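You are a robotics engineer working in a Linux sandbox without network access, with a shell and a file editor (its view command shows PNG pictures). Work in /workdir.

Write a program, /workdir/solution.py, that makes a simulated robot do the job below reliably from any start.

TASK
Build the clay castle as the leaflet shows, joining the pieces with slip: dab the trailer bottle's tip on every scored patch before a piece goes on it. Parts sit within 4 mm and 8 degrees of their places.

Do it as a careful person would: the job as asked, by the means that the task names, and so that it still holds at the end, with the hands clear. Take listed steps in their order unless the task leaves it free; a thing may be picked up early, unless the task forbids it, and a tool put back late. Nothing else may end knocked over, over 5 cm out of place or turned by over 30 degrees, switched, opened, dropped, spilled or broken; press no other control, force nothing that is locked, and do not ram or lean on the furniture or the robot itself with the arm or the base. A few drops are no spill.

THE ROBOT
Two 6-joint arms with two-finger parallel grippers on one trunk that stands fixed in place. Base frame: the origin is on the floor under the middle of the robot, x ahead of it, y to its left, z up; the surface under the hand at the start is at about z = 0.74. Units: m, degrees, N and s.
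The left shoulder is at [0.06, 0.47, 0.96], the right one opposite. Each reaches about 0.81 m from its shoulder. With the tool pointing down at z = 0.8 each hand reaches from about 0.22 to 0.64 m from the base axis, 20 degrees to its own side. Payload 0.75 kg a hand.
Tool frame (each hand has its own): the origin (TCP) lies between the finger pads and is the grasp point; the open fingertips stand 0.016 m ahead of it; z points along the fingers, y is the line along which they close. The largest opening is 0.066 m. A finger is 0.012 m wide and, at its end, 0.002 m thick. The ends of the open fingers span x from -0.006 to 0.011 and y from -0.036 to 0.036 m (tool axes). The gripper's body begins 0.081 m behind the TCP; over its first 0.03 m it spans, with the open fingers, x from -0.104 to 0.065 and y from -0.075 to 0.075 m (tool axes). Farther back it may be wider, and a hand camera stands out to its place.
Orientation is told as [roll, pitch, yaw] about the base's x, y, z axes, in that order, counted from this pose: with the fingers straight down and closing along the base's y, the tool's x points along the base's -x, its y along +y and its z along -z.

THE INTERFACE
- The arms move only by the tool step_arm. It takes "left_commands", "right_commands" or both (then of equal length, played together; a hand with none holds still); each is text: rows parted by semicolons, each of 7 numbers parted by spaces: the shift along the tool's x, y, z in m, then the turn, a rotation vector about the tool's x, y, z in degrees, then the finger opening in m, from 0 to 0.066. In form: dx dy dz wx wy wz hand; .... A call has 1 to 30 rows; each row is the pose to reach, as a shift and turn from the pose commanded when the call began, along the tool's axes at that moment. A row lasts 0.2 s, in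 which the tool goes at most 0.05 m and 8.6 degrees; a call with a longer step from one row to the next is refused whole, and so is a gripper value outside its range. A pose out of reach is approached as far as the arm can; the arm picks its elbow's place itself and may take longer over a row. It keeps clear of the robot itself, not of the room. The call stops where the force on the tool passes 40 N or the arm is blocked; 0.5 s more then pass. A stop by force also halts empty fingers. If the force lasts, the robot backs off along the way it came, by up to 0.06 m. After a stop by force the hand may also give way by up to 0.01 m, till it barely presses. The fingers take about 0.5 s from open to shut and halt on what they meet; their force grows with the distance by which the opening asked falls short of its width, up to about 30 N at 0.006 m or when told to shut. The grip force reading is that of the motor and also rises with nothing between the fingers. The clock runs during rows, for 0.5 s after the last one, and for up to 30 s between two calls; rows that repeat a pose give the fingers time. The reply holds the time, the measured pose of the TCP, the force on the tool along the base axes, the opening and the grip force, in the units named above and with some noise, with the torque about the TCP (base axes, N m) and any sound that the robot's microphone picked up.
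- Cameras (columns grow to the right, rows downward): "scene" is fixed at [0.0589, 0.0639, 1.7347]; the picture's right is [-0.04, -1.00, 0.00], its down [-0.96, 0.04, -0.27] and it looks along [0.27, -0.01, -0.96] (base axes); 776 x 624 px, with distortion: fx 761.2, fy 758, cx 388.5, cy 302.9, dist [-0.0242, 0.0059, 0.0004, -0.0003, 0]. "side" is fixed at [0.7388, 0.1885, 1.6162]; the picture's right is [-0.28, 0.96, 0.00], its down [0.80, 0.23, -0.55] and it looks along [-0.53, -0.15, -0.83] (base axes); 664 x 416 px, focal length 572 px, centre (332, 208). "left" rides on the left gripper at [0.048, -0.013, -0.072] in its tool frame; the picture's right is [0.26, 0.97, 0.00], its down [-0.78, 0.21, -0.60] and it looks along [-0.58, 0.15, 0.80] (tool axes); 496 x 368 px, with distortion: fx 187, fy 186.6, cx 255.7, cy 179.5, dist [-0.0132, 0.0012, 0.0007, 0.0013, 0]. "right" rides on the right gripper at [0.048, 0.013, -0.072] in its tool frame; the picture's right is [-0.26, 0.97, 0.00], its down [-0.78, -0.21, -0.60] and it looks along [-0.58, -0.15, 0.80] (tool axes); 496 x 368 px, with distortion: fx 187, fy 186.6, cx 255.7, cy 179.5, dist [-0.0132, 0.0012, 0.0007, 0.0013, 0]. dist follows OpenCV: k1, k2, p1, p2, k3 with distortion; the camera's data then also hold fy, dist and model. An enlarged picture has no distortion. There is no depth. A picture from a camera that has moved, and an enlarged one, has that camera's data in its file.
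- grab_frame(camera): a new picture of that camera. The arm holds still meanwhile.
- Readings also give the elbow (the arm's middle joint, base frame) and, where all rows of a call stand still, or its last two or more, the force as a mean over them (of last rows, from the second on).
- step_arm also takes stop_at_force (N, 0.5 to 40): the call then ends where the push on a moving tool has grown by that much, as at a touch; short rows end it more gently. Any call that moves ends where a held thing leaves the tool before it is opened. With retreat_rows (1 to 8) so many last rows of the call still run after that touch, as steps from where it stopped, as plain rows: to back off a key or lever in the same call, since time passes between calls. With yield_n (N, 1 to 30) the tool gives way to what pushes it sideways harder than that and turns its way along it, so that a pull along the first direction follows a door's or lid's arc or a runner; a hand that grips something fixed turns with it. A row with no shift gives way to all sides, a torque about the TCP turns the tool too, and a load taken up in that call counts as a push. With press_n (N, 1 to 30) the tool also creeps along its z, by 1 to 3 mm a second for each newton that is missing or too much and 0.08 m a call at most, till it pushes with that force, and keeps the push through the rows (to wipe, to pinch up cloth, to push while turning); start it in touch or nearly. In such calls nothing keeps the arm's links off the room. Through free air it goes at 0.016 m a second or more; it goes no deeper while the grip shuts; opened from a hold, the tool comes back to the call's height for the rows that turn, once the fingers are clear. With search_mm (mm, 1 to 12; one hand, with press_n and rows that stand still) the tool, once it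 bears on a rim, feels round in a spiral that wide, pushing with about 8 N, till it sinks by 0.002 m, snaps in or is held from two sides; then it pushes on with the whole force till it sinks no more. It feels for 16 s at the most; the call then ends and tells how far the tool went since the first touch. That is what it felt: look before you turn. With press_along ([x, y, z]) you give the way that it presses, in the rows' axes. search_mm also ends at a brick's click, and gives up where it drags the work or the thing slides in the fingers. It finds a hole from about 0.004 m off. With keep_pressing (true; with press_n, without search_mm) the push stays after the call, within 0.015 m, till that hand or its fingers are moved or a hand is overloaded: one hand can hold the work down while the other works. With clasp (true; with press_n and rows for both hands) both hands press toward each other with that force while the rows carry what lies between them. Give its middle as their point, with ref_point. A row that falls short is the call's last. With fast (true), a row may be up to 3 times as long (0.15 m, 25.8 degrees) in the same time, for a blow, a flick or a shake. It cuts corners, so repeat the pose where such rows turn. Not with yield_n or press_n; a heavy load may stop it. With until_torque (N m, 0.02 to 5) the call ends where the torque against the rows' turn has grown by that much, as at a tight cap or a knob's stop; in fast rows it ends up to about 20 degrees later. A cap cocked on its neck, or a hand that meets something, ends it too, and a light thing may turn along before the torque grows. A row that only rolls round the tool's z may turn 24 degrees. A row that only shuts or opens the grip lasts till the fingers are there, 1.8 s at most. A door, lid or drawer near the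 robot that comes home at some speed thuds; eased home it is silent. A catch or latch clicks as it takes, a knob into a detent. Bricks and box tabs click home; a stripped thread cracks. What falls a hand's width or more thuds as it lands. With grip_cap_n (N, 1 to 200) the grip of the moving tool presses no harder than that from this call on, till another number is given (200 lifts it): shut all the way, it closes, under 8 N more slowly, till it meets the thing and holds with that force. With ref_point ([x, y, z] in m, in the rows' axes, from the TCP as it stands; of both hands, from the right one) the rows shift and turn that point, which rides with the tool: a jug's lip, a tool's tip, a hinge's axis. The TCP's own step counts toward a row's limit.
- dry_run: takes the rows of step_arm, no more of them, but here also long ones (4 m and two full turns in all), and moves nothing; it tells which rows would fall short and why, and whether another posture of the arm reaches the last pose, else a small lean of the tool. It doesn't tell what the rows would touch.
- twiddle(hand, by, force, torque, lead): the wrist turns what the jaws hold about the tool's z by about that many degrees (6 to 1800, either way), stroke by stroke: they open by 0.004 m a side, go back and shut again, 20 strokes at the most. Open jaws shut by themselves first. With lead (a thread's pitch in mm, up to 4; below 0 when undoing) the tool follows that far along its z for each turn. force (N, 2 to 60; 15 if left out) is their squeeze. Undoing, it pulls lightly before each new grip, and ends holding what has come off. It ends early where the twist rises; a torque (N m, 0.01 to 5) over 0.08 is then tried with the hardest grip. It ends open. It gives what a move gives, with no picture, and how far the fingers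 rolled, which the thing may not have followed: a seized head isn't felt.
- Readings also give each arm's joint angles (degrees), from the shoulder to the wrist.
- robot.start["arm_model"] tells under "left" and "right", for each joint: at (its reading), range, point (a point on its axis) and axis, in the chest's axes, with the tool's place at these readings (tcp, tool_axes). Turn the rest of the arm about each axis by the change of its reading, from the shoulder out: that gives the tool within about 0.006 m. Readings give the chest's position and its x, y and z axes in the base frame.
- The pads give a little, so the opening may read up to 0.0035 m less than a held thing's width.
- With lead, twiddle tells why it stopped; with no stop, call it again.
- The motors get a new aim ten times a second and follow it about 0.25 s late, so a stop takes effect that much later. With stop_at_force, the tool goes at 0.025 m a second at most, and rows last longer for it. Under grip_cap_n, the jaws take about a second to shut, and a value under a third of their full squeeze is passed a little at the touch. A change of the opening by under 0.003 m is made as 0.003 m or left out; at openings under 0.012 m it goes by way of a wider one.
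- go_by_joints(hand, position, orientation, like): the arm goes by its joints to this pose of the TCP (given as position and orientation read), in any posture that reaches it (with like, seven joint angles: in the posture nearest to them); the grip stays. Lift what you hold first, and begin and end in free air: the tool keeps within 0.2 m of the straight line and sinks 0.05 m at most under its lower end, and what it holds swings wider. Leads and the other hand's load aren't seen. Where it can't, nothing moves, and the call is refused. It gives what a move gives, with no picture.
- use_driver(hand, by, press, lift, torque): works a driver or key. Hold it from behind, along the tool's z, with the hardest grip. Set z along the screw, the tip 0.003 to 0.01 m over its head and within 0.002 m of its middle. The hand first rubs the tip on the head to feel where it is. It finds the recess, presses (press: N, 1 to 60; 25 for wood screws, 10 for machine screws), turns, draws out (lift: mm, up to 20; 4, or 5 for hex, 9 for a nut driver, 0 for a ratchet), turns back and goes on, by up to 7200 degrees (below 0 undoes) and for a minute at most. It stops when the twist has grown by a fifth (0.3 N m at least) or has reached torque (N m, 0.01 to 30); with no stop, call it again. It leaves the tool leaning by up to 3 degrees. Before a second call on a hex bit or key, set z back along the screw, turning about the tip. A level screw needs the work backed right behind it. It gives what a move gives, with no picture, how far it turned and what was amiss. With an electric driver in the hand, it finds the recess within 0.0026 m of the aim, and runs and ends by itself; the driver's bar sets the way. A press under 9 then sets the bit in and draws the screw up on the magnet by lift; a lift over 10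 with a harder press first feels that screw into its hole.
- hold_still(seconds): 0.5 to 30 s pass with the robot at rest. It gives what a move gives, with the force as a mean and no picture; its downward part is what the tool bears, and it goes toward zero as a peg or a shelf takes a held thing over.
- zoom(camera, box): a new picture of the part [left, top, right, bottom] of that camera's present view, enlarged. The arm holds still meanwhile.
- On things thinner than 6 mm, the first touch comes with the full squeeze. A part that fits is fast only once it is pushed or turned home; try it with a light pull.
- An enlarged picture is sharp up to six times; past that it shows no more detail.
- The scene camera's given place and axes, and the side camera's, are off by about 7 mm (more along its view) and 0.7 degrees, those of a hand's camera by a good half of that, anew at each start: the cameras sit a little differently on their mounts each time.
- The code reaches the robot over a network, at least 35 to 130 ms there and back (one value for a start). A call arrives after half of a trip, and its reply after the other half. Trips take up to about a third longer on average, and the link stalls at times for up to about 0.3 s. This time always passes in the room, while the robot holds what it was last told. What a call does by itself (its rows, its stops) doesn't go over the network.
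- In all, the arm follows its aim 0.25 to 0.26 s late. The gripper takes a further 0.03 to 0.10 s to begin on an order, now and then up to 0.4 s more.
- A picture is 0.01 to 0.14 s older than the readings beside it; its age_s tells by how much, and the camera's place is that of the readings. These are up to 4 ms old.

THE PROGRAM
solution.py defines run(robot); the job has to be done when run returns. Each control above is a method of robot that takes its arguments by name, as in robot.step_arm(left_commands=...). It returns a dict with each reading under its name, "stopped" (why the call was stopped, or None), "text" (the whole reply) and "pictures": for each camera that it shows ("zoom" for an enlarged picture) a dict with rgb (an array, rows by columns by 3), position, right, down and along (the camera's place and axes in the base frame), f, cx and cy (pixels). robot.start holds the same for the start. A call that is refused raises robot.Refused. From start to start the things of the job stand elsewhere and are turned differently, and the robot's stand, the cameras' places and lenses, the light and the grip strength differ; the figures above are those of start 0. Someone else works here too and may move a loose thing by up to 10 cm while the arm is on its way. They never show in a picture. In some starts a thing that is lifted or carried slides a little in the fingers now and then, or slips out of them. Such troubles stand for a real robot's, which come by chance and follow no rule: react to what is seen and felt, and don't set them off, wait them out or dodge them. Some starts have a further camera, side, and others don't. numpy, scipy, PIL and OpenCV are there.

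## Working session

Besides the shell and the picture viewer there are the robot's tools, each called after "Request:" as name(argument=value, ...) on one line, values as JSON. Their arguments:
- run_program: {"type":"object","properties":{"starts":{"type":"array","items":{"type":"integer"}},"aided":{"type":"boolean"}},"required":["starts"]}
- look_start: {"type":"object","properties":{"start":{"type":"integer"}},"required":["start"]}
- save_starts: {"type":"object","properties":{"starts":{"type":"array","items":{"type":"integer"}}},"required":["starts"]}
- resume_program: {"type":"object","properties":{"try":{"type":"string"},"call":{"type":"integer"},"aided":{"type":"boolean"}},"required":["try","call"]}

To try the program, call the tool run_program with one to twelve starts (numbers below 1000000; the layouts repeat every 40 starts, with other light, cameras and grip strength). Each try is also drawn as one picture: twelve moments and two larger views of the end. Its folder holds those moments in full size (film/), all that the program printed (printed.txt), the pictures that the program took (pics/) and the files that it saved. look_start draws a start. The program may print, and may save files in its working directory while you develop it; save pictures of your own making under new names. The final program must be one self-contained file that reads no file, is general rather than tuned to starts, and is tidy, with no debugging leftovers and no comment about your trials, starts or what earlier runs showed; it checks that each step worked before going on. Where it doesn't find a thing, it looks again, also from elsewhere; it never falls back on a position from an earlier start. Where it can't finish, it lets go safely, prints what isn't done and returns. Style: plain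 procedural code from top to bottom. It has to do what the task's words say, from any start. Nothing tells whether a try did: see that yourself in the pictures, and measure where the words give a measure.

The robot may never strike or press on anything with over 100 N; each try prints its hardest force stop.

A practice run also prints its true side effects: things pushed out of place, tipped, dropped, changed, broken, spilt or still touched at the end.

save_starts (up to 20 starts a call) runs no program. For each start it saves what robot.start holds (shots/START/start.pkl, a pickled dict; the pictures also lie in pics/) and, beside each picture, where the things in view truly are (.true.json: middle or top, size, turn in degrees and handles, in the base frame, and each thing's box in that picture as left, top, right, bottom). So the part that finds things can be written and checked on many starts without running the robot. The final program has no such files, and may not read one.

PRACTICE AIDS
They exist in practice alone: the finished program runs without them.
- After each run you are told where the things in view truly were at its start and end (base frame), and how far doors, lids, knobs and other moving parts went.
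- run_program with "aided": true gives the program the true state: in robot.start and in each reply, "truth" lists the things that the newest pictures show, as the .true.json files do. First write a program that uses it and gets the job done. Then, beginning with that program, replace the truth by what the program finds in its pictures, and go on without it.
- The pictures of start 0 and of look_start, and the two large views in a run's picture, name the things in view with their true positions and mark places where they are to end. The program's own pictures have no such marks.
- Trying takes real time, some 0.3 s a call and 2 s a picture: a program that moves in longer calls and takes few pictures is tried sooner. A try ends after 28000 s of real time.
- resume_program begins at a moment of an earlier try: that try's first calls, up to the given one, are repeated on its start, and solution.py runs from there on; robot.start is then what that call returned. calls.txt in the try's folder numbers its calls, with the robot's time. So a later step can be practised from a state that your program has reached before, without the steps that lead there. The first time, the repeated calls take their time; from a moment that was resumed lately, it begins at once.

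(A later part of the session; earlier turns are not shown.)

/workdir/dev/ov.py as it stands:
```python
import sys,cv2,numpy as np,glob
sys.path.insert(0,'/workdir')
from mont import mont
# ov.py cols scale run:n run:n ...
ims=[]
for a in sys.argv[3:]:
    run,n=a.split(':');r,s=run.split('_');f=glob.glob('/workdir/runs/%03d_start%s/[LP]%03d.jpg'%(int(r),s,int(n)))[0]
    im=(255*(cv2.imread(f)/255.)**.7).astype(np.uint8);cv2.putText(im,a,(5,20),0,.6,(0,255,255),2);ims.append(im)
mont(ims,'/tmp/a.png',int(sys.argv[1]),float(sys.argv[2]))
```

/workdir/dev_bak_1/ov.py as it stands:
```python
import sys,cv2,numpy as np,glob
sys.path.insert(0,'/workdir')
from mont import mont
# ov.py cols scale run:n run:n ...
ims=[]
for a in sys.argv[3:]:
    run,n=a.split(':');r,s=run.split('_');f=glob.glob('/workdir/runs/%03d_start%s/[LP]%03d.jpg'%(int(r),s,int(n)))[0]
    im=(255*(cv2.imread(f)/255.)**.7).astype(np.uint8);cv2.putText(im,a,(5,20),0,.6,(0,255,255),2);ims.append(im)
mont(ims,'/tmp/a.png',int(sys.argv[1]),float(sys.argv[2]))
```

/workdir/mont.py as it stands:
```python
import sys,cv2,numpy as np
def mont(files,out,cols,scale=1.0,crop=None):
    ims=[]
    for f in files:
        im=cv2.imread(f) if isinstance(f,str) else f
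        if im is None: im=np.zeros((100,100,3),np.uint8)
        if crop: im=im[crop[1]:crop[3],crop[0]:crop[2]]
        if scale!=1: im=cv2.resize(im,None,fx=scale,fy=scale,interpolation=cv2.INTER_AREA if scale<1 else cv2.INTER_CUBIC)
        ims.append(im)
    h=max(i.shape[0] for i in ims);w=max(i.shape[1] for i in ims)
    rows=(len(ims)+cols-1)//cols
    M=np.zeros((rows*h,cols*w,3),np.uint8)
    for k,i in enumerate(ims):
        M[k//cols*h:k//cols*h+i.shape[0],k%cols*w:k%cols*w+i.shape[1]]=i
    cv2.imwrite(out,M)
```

```bash
cd /workdir; python3 dev/score.py 32; for s in 45 40; do grep -B8 -A7 -m1 "no grasp" runs/032_start$s/log.txt | cut -c1-200; done; grep -B6 -A12 "lost its hold" runs/032_*/log.txt | cut -c1-230 | sed 's/runs.032_//; s/.log.txt//'; grep -c BARE runs/032_*/log.txt; grep MISSED runs/032_*/log.txt | cut -c1-100
```

```text
032_start40 11 max 378.4 mm 1 deg tilt 1 | wind(0.0,2.5,0.0) shor(2.0,-0.5,0.0) roun(2.3,-0.5,0.0) cone(5.3,-152.5,-80.0) shor(1.0,1.5,0.0) roun(-0.3,3.5,1.0) cone(-16.7,-369.5,-80.0) batt(1.0,4.5,-0.0) squa(1.0,5.5,-0.0) pyra(2.0,5.5,-0.0)
032_start45 11 max 268.6 mm 9 deg tilt 1 | roun(248.6,-26.5,-10.0) cone(-26.4,98.3,-80.0) roun(245.9,107.5,-10.0) cone(-194.3,121.4,-80.0) pyra(82.0,165.5,-104.0)
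032_start47 11 max 3.5 mm 1 deg tilt 2 | wind(-0.1,3.5,0.0) roun(2.0,1.2,0.0) batt(-1.3,1.5,-0.0)
032_start53 11 max 5.5 mm 1 deg tilt 0 | cone(0.0,2.1,-0.0) roun(0.6,3.9,0.0) cone(-1.4,1.9,-0.0) batt(-3.8,0.6,-0.0) squa(-4.7,2.7,-1.0) pyra(-0.7,2.5,-1.0)
[  624 c352 p111] L92 r q0.74 0.1s tool[0.1 0. 0.1][ 0. -0. 0.] floor(838,0.76)[-0.2 0.  0. ][-0. 0. -0.]
[  626 c353 p111]     settle miss [-0.4 0.3 1. ][-0.2 -0.  0.2] F [-0.1, 0.1, 1.9]
[  628 c354 p111]     settle miss [0.2 0.1 0.1][-0.1 0.2 0.1] F [0.1, 0.8, 3.0]
[  630 c355 p111]     fingers 0.0 -> 29.3
!!!! PULL turret tool 3 floor 3 piece 3
[  634 c360 p113]     fingers 40.4 -> 40.2
[  636 c361 p113] ROUND ['spire', 'tower', 'tower']
[  636 c361 p113] clear_away 
!!!! 636 s: no grasp takes the spire to its place
[  636 c361 p113] recover 
[  641 c371 p121] P93 0.2s lost [] tipped [('bottle', 0), ('spire', 178), ('tower', 2), ('tower', 1)] unknown []
[  641 c371 p121] ROUND ['spire', 'tower', 'tower']
[  641 c371 p121] clear_away 
!!!! 641 s: no grasp takes the spire to its place
[  641 c371 p121] recover 
[  641 c379 p129] P94 0.2s lost [] tipped [('bottle', 0), ('spire', 178), ('tower', 2), ('tower', 1)] unknown []
[ 1001 c552 p175] L147 l q0.70 0.1s tool[-0.4 0.  0.2][-0.1 -0.1 0.1] floor(541,0.72)[-0.6 -0.1 0. ][ 0.  0.1 -0.2]
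[ 1004 c553 p175]     settle miss [0.1 0. 0.9][-0.  0.1 -0.3] F [1.1, -1.6, 2.0]
[ 1006 c554 p175]     settle miss [ 0.3 -0.6 0.1][ 0.1 -0.1 0.1] F [1.4, -1.4, 2.7]
[ 1007 c555 p175]     fingers 0.0 -> 34.7
!!!! PULL tower tool 6 floor 4 piece 5
[ 1012 c560 p177]     fingers 46.8 -> 46.6
[ 1014 c561 p177] ROUND ['cone', 'cone']
[ 1014 c561 p177] clear_away 
!!!! 1014 s: no grasp takes the cone to its place
[ 1014 c561 p177] recover 
[ 1024 c570 p184] P148 0.2s lost [] tipped [('bottle', 0)] unknown []
[ 1024 c570 p184] ROUND ['cone', 'cone']
[ 1024 c570 p184] clear_away 
!!!! 1024 s: no grasp takes the cone to its place
[ 1024 c570 p184] recover 
[ 1024 c577 p191] P149 0.2s lost [] tipped [('bottle', 0)] unknown []
start40-[  848 c467 p146] pick tower left tilt 10 at [355.3 275.1 748. ] cost 0.1
start40-[  860 c469 p146]     settle miss [-0.2 -0.7 -0.1][-0.  0.5 0.1] F [1.4, -0.4, 3.7]
start40-[  860 c470 p147] L127 l q0.64 0.2s tool[-0.5 1.  0.1][ 0.3 -0. -0.1] tower(154,0.66)[ 0.2 -0.2 -0. ][-0.2 0.1 0. ]
start40-[  862 c471 p147]     settle miss [ 0.1 -0.6 0.9][-0.1 -0. -0.2] F [1.3, -0.3, 2.2]
start40-[  863 c472 p147]     fingers 0.0 -> 34.7
start40-[  865 c473 p147] join tower
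start40:!!!! 866 s: the left hand lost its hold
start40-[  866 c474 p147] recover 
start40-[  872 c483 p154] P128 0.4s lost [] tipped [('bottle', 0), ('tower', 2)] unknown []
start40-[  872 c483 p154] ROUND ['tower', 'tower']
start40-[  872 c483 p154] pick tower left tilt 10 at [356.5 275.3 748. ] cost 0.1
start40-[  880 c484 p154]     settle miss [ 3.8 -1.1 3.4][-0.3 -1. -0. ] F [1.6, -0.5, 1.1]
start40-[  880 c485 p155] L129 l q0.71 0.1s tool[ 0.2 0.5 -0.1][-0. -0.1 -0. ] tower(151,0.73)[ 0. -0.5 -0. ][-0. -0. -0.]
start40-[  883 c486 p155]     settle miss [ 1. -0.3 0.3][-0.1 -0.4 -0. ] F [2.2, -0.2, 2.0]
start40-[  883 c487 p156] L130 l q0.64 0.2s tool[-0. -0.2 -0.1][ 0. -0. -0.] tower(152,0.66)[ 0.1 0.2 -0. ][-0. -0. 0.]
start40-[  885 c488 p156]     settle miss [-0.7 -0.3 1.1][ 0. -0.2 -0.1] F [1.2, 0.1, 2.8]
start40-[  886 c489 p156]     fingers 0.0 -> 34.9
start40-[  888 c490 p156] join tower
start40-[  894 c491 p156]     settle miss [-1.1 1. -1.4][0.2 0.4 0.3] F [0.8, -1.9, 1.2]
--
start53-[  825 c438 p131]     settle miss [-1.6 0.5 3.7][ 0.5 -0.  0.2] F [1.5, 0.1, 2.6]
start53-[  825 c439 p132] L112 r q0.96 0.1s tool[-0.3 0.9 -0.8][-0.2 0.1 0. ] spire(155,0.98)[-0.  0.5 -0. ][ 0. -0. -0.1]
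start53-[  828 c440 p132]     settle miss [-0.7 -1.1 -1.1][-0.2 0.2 -0. ] F [0.5, 1.5, 1.9]
start53-[  830 c441 p132]     settle miss [0. 0.8 1.5][-0.1 -0.2 0.1] F [0.8, 1.5, 2.1]
start53-[  831 c442 p132]     fingers 0.0 -> 34.8
start53-[  833 c443 p132] join spire
start53:!!!! 835 s: the right hand lost its hold
start53-[  835 c444 p132] recover 
start53-[  841 c453 p139] P113 0.6s lost [] tipped [('bottle', 0)] unknown []
start53-[  841 c453 p139] ROUND ['spire', 'tower', 'tower']
start53-[  841 c453 p139] pick spire right tilt 0 at [267.2 -27.5 748. ] cost 2.5
start53-[  850 c454 p139]     settle miss [4.3 5.2 7.9][ 1.3 -0.8 -0.2] F [1.7, 0.5, 2.5]
start53-[  850 c455 p140] L114 r q0.94 0.1s tool[-0.  0.4 0.2][-0.1 0.  0.1] spire(156,0.96)[-0.1 0.5 -0. ][ 0. -0.  0.3]
start53-[  853 c456 p140]     settle miss [-1.6 0.7 -0.4][ 0.1 -0.1 -0.1] F [0.5, 1.2, 3.4]
start53-[  853 c457 p141] L115 r q0.93 0.1s tool[0.1 0.2 0.1][-0. 0. 0.] spire(158,0.95)[-0.1 0.2 -0. ][0. 0. 0.1]
start53-[  855 c458 p141]     settle miss [ 0.1 -1.2 -1.5][-0.2 0.  0. ] F [0.8, 1.6, 2.1]
start53-[  857 c459 p141]     fingers 0.0 -> 34.8
start53-[  858 c460 p141] join spire
start53-[  862 c461 p141]     settle miss [ 0.6 -1.  0.1][-0.  0.1 0.1] F [0.9, 0.3, 1.6]
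runs/032_start40/log.txt:8
runs/032_start45/log.txt:0
runs/032_start47/log.txt:1
runs/032_start53/log.txt:0
```

```bash
cd /workdir; for s in 40 47 53; do echo == $s; grep "\] join\|floor(" runs/032_start$s/log.txt | awk '/\] join/{on=1} /^.*held.*$/&&0{} {print}' | grep -A7 "join roof\|join window" | sed 's/ c[0-9]* p[0-9]*//' | cut -c1-215; done; grep "spire" runs/032_start45/log.txt | head -8 | cut -c1-200
```

```text
== 40
[  256] join window wall
[  260] L43 l q0.73/0.91 0.1s tool[ 0.2 -0.5 0. ][ 0.  0.1 -0. ] floor(82,0.93)[-0.  0.3 -0. ][-0. -0.  0.2] held(276)[-0.9 0.4 1.1][-0.1 -1.8 0. ] true-mine [-0.2  0.2  1.6]
[  263] L44 l q0.81/0.91 0.1s tool[ 0.3 -0.1 -0.3][ 0.  0. -0.1] floor(85,0.93)[-0.1 0.1 0. ][-0. -0. -0.] held(274)[ 0. -0.1 -0.2][0.1 0. 0. ] true-mine [-0.1  0.4  2. ]
[  267] L45 l q0.76 0.1s tool[-0. -0.1 0.2][ 0.  0. -0.1] window wall(274,0.78)[ 0.3 -0.1 -0. ][0. 0. 0.2] floor(164,0.97)[-0.2 -0.2 0. ][-0. -0.  0.1] true-mine [-0.1  0.5  0.8]
[  268] L46 l q0.80 0.1s tool[-0.2 -0.2 0.1][-0.1 0.1 0.1] window wall(236,0.82)[-0.4 0.3 -0. ][ 0. -0. -0.] floor(175,0.97)[ 0.4 -0.1 0. ][-0. -0. -0.2] true-mine [0.6 0.1 0.8]
[  278] join short wall
[  281] L48 l q0.87/0.77 0.1s tool[-0. -0.7 0.4][0.2 0.1 0.1] floor(393,0.79)[-0.1 0.7 -0. ][-0.1 -0.  0.1] held(167)[ 0.1 -0.4 0.7][0.7 0.6 0.3] true-mine [0.4 1.1 2.4]
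[  284] L49 l q0.77/0.77 0.1s tool[-0.1 0.1 -0.1][-0. -0. 0.] floor(516,0.79)[-0.1 -0.2 -0. ][-0. 0. -0.] held(158)[ 0.2 1.9 -0.1][-2.  0.2 -0.1] true-mine [-1.  -0.   1.5]
--
[  534] join roof
[  545] L88 r q0.67/0.75 0.2s tool[0.3 0.2 0.1][ 0.1 -0.1 0.1] floor(308,0.77)[-0.4 0.1 -0. ][-0.1 -0.  0.1] held(589)[-0.3 -0.2 0.3][-0.6 0.1 -0.1] true-mine [-0.7  0.7  1.5]
[  548] L89 r q0.67/0.64 0.3s tool[-0.2 0.1 -0.1][-0.1 -0.  0. ] floor(272,0.66)[ 0.2 -0.3 0. ][0. 0. 0.2] held(594)[-0.1 -0.1 -0. ][ 0.2 -0.  0. ] true-mine [-0.1  0.5  1.5]
[  552] L90 r q0.67 0.3s tool[-0.2 0.2 0.4][-0.1 -0. -0.1] roof(447,0.70)[-0.4 -0.2 -0.1][ 0.1 0. -0.1] floor(269,0.69)[-0.2 -0.2 0. ][0. 0. 0.2] true-mine [0.2 0.2 0.6]
[  554] L91 r q0.64 0.3s tool[ 0.2 -0.2 -0.1][0.1 0.1 0. ] roof(473,0.67)[-0.6 0.4 -0. ][-0. -0.1 -0.2] floor(136,0.66)[-0.4 -0.  0. ][-0.  0. -0.2] true-mine [ 0.3 -0.3  0.7]
[  592] L92 r q0.65 0.2s tool[-0. 0. 0.][ 0.1 -0.  0.1] floor(636,0.67)[-0.1 0.2 -0. ][-0.1 0. -0.1]
[  594] L93 r q0.64 0.2s tool[-0.  0.  0.1][ 0. 0. -0.] floor(642,0.66)[ 0.  0.1 -0. ][-0. -0. 0.]
[  621] L95 r q0.80/0.58 0.2s tool[ 0. -0.4 1.3][-0.  0.1 -0. ] floor(169,0.60)[-1.2 -0.8 -0. ][-0. -0. 0.] held(270)[-0.4 -0.2 0.6][-0.1 0.1 -0.3] true-mine [ 0.2  8.  -1.3]
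== 47
[  218] join window wall
[  221] L34 l q0.85/0.98 0.1s tool[-0.4 0.1 -1.8][-0.1 0.1 -0.1] floor(108,1.00)[0.5 0.2 0. ][0. 0. 0.1] held(191)[ 1.1 0.5 -1.7][-0.6 0.3 -0.5] true-mine [-0.2  0.4  0.2]
[  224] L35 l q0.67/0.98 0.1s tool[-0.  0.1 0.1][-0. 0. 0.] floor(100,1.00)[ 0. 0. -0.][ 0. -0. 0.] held(200)[-3.6 2.4 -1.5][-2.9 -8.5 0.3] true-mine [1.  1.4 0.5]
[  227] L36 l q0.68/0.98 0.1s tool[0. 0.3 0. ][ 0. -0. 0.] floor(84,1.00)[-0.3 0.2 -0. ][ 0. -0.  0.1] held(196)[-0.6 0.1 -0.4][-0.1 -0.9 0.1] true-mine [1.4 0.3 1.4]
[  230] L37 l q0.69/0.98 0.1s tool[-0.1 0.1 -0.3][0. 0. 0.] floor(100,1.00)[0.2 0. 0. ][ 0. 0. -0.] held(180)[ 0.5 -0.1 0.4][-0.  0.5 0.1] true-mine [0.4 1.6 0.4]
[  237] L38 l q0.60 0.3s tool[-0.1 0.  0.2][-0. -0. 0.] window wall(204,0.62)[ 1.5 0.6 -0. ][ 0.  0. -0.5] floor(160,1.00)[-0.4 0.1 0. ][ 0.  0. -0.3] true-mine [-0.1  1.3  0.6]
[  242] L39 l q0.70 0.1s tool[ 0. -0.1 0.2][-0. -0.1 -0. ] window wall(207,0.72)[ 0.1 0.1 -0. ][-0.  0.1 0.2] floor(162,1.00)[-0.  0.3 0. ][-0. 0. 0.] true-mine [0.4 0.6 0.6]
[  244] L40 l q0.57 0.3s tool[-0.2 -0. -0.1][-0. 0. 0.] window wall(106,0.62)[11.2 -0.9 -0. ][ 0.  0. -1.5] floor(124,0.99)[-0.1 -0.2 0. ][ 0. -0. -0.1] true-mine [-11.    1.3   0.6]
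--
[  534] join roof
[  538] L82 r q0.73/0.82 0.1s tool[ 0.  0.1 -0.2][ 0. 0. -0.] floor(21,1.00)[-0.1 -0.1 0. ][-0. -0. -0.1] held(629)[-0.2 -0.2 0.2][ 0.1 -0.4 -0.4] true-mine [-0.2 -0.1  1.5]
[  540] L83 r q0.76/0.98 0.1s tool[-0.  0.1 0.1][ 0. -0. -0.] floor(28,1.00)[ 0.1 -0.2 -0. ][ 0.  0. -0.1] held(629)[-0. -0. 0.][ 0.1 -0.  0. ] true-mine [ 0.2 -0.7  1. ]
[  544] L84 r q0.75/0.95 0.1s tool[0. 0. 0.][ 0. -0. -0.] floor(37,0.97)[-0. -0. -0.][ 0. 0. -0.] held(629)[ 0. 0. -0.][-0.1 -0.  0. ] true-mine [0.  0.1 1.2]
[  552] L85 r q0.71 0.1s tool[0.4 0.3 0.1][-0.2 -0. -0.1] roof(490,0.78)[ 0.2 -0.1 -0. ][ 0.1 -0. -0.2] floor(60,0.73)[-2.4 -1.8 -0. ][-0. 0. -0.] true-mine [-0.  -0.6  0.6]
[  554] L86 r q0.73 0.1s tool[-0.2 -0.2 -0.1][-0. 0. 0.] roof(426,0.75)[-0.1 0.1 -0. ][ 0. -0. 0.] floor(136,0.90)[0.1 0.2 0. ][-0. -0. -0.] true-mine [ 0.2 -0.4  0.6]
[  592] L87 r q0.76 0.1s tool[-0.1 0.  0.2][ 0. -0. 0.] floor(561,0.78)[-0.1 -0. -0. ][-0.  0.  0.1]
[  594] L88 r q0.74 0.1s tool[-0.  0. -0.1][-0. 0. 0.] floor(562,0.76)[-0.2 -0.1 0. ][0. 0. 0.]
== 53
[  232] join window wall
[  235] L35 l q0.78/0.92 0.1s tool[ 0.3 -0.2 -0. ][ 0.3 -0.2 -0. ] floor(105,0.94)[-0.  0.3 -0. ][0. 0. 0.3] held(274)[-0. -0.5 0. ][ 0.5 0.2 -0. ] true-mine [0.1 0.6 0.7]
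[  237] L36 l q0.78/0.97 0.1s tool[-0.4 -0.  0.1][0. 0.1 0.1] floor(81,0.99)[0. 0.3 0. ][-0. 0. -0.] held(253)[-0.  0.1 0.2][-0.1 0. -0.1] true-mine [0.3 1.3 0.6]
[  240] L37 l q0.79/0.93 0.1s tool[-0.1 0.5 -0.1][ 0.  0.1 -0.1] floor(86,0.95)[ 0. -0.1 0. ][-0. 0. -0.] held(223)[-0.1 -0.1 -0.1][ 0. -0.1 0.1] true-mine [0.6 0.9 0.5]
[  245] L38 l q0.74 0.1s tool[ 0.3 -0.1 0.2][-0.1 -0. -0. ] window wall(196,0.76)[ 2.5 -0.4 0. ][0. 0. 3.] floor(89,0.96)[-0.5 0.6 0. ][0. 0. 0.1] true-mine [-1.2  1.   0.7]
[  252] L39 l q0.72 0.1s tool[ 0.3 -0. -0.1][-0.  0.1 0. ] window wall(197,0.74)[ 2.4 -0.7 -0. ][ 0. -0.1 3. ] floor(91,0.93)[-0.7 1.3 0. ][ 0.  0. -0.1] true-mine [-1.5  0.1  0.7]
[  258] L40 l q0.70 0.1s tool[ 0.3 -0. -0.2][-0. 0. 0.] window wall(199,0.72)[0.2 0.4 0. ][ 0. -0. 0.] floor(90,0.92)[0.3 0.2 0. ][0. 0. 0.] true-mine [0.3 0.5 0.7]
[  259] L41 l q0.68 0.1s tool[-0.3 0.  0.1][ 0.2 -0.  0. ] window wall(197,0.70)[ 0.6 -0.8 -0. ][ 0. -0.2 0.6] floor(131,0.99)[-0.1 0.2 -0.1][ 0.1 0. -0.1] true-mine [-0.3  1.5  0.7]
--
[  530] join roof
[  533] L79 r q0.67/0.96 0.2s tool[-0.1 0.1 -0.4][ 0.2 0.1 -0.1] floor(46,0.98)[-0.  0.3 0. ][-0. -0. -0.] held(570)[-0.4 -0.4 0.4][ 0.4 -0.4 0. ] true-mine [ 0.1 -0.3  1.6]
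[  536] L80 r q0.68/0.92 0.1s tool[ 0. -0.  0.1][ 0. 0. -0.] floor(53,0.94)[-0.1 -0.2 -0. ][-0. -0.  0.1] held(560)[ 0.2 0.2 -0.4][-0.2 0.2 0.1] true-mine [-0.6 -0.1  1.4]
[  541] L81 r q0.61 0.4s tool[-0.2 0.3 0.4][-0.1 -0. -0. ] roof(439,0.67)[-0.3 0.2 -0.1][0.1 0. 0. ] floor(69,0.66)[-0.2 2.1 0. ][-0. -0.  0.1] true-mine [0.2 2.3 0.7]
[  542] L82 r q0.70 0.1s tool[-0.2 0. -0. ][-0.1 -0.  0.1] roof(394,0.72)[ 0.2 0.2 -0.1][0. 0. 0.1] floor(157,0.86)[ 0.1 -1.4 0. ][ 0. -0. -0.] true-mine [0.1 0.7 0.8]
[  580] L83 r q0.69 0.1s tool[-0. -0.4 -0.4][-0. 0. 0.] floor(538,0.71)[-0.1 0.5 0. ][-0. -0.  0.1]
[  583] L84 r q0.75 0.1s tool[-0.  0.2 0.3][ 0.1 -0.  0. ] floor(531,0.77)[ 0. -0.4 -0. ][-0.1 0. -0.1]
[  608] L86 r q0.95/0.60 0.3s tool[-0.8 -0.2 -0.4][-0.1 0.1 0.1] floor(112,0.62)[-0.3 -1. -0. ][-0.  0.  0.1] held(263)[-0.3 -0.3 0.2][ 0.1 -0.1 0.1] true-mine [ 2.8 -1.1 -0.4]
[    9 c12 p8] P1 39.5s lost [] tipped [('bottle', 0), ('spire', 0), ('tower', 0), ('tower', 0)] unknown ['window wall', 'window wall', 'turret']
[   71 c33 p18] L9 r q0.94 0.3s tool[-0.3 -0.4 2.7][-0. -0.1 -0. ] spire(132,0.97)[-0.1 -0.6 15.8][-23.4 178.5  1. ]
[   76 c35 p19] L10 r q0.95 0.1s tool[-2.7 -1. -1.7][-0.  0.6 0. ] spire(146,0.98)[-1.2 1.3 -2.3][-2.4 0.5 -0.7]
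[  636 c361 p113] ROUND ['spire', 'tower', 'tower']
!!!! 636 s: no grasp takes the spire to its place
[  641 c371 p121] P93 0.2s lost [] tipped [('bottle', 0), ('spire', 178), ('tower', 2), ('tower', 1)] unknown []
[  641 c371 p121] ROUND ['spire', 'tower', 'tower']
!!!! 641 s: no grasp takes the spire to its place
```

```bash
cd /workdir; python3 dev/ov.py 3 1 32_45:9 32_47:35 32_47:40 32_47:85 32_53:38 32_53:81 32_40:94 32_40:95 32_53:86
```

```text
(no output)
```

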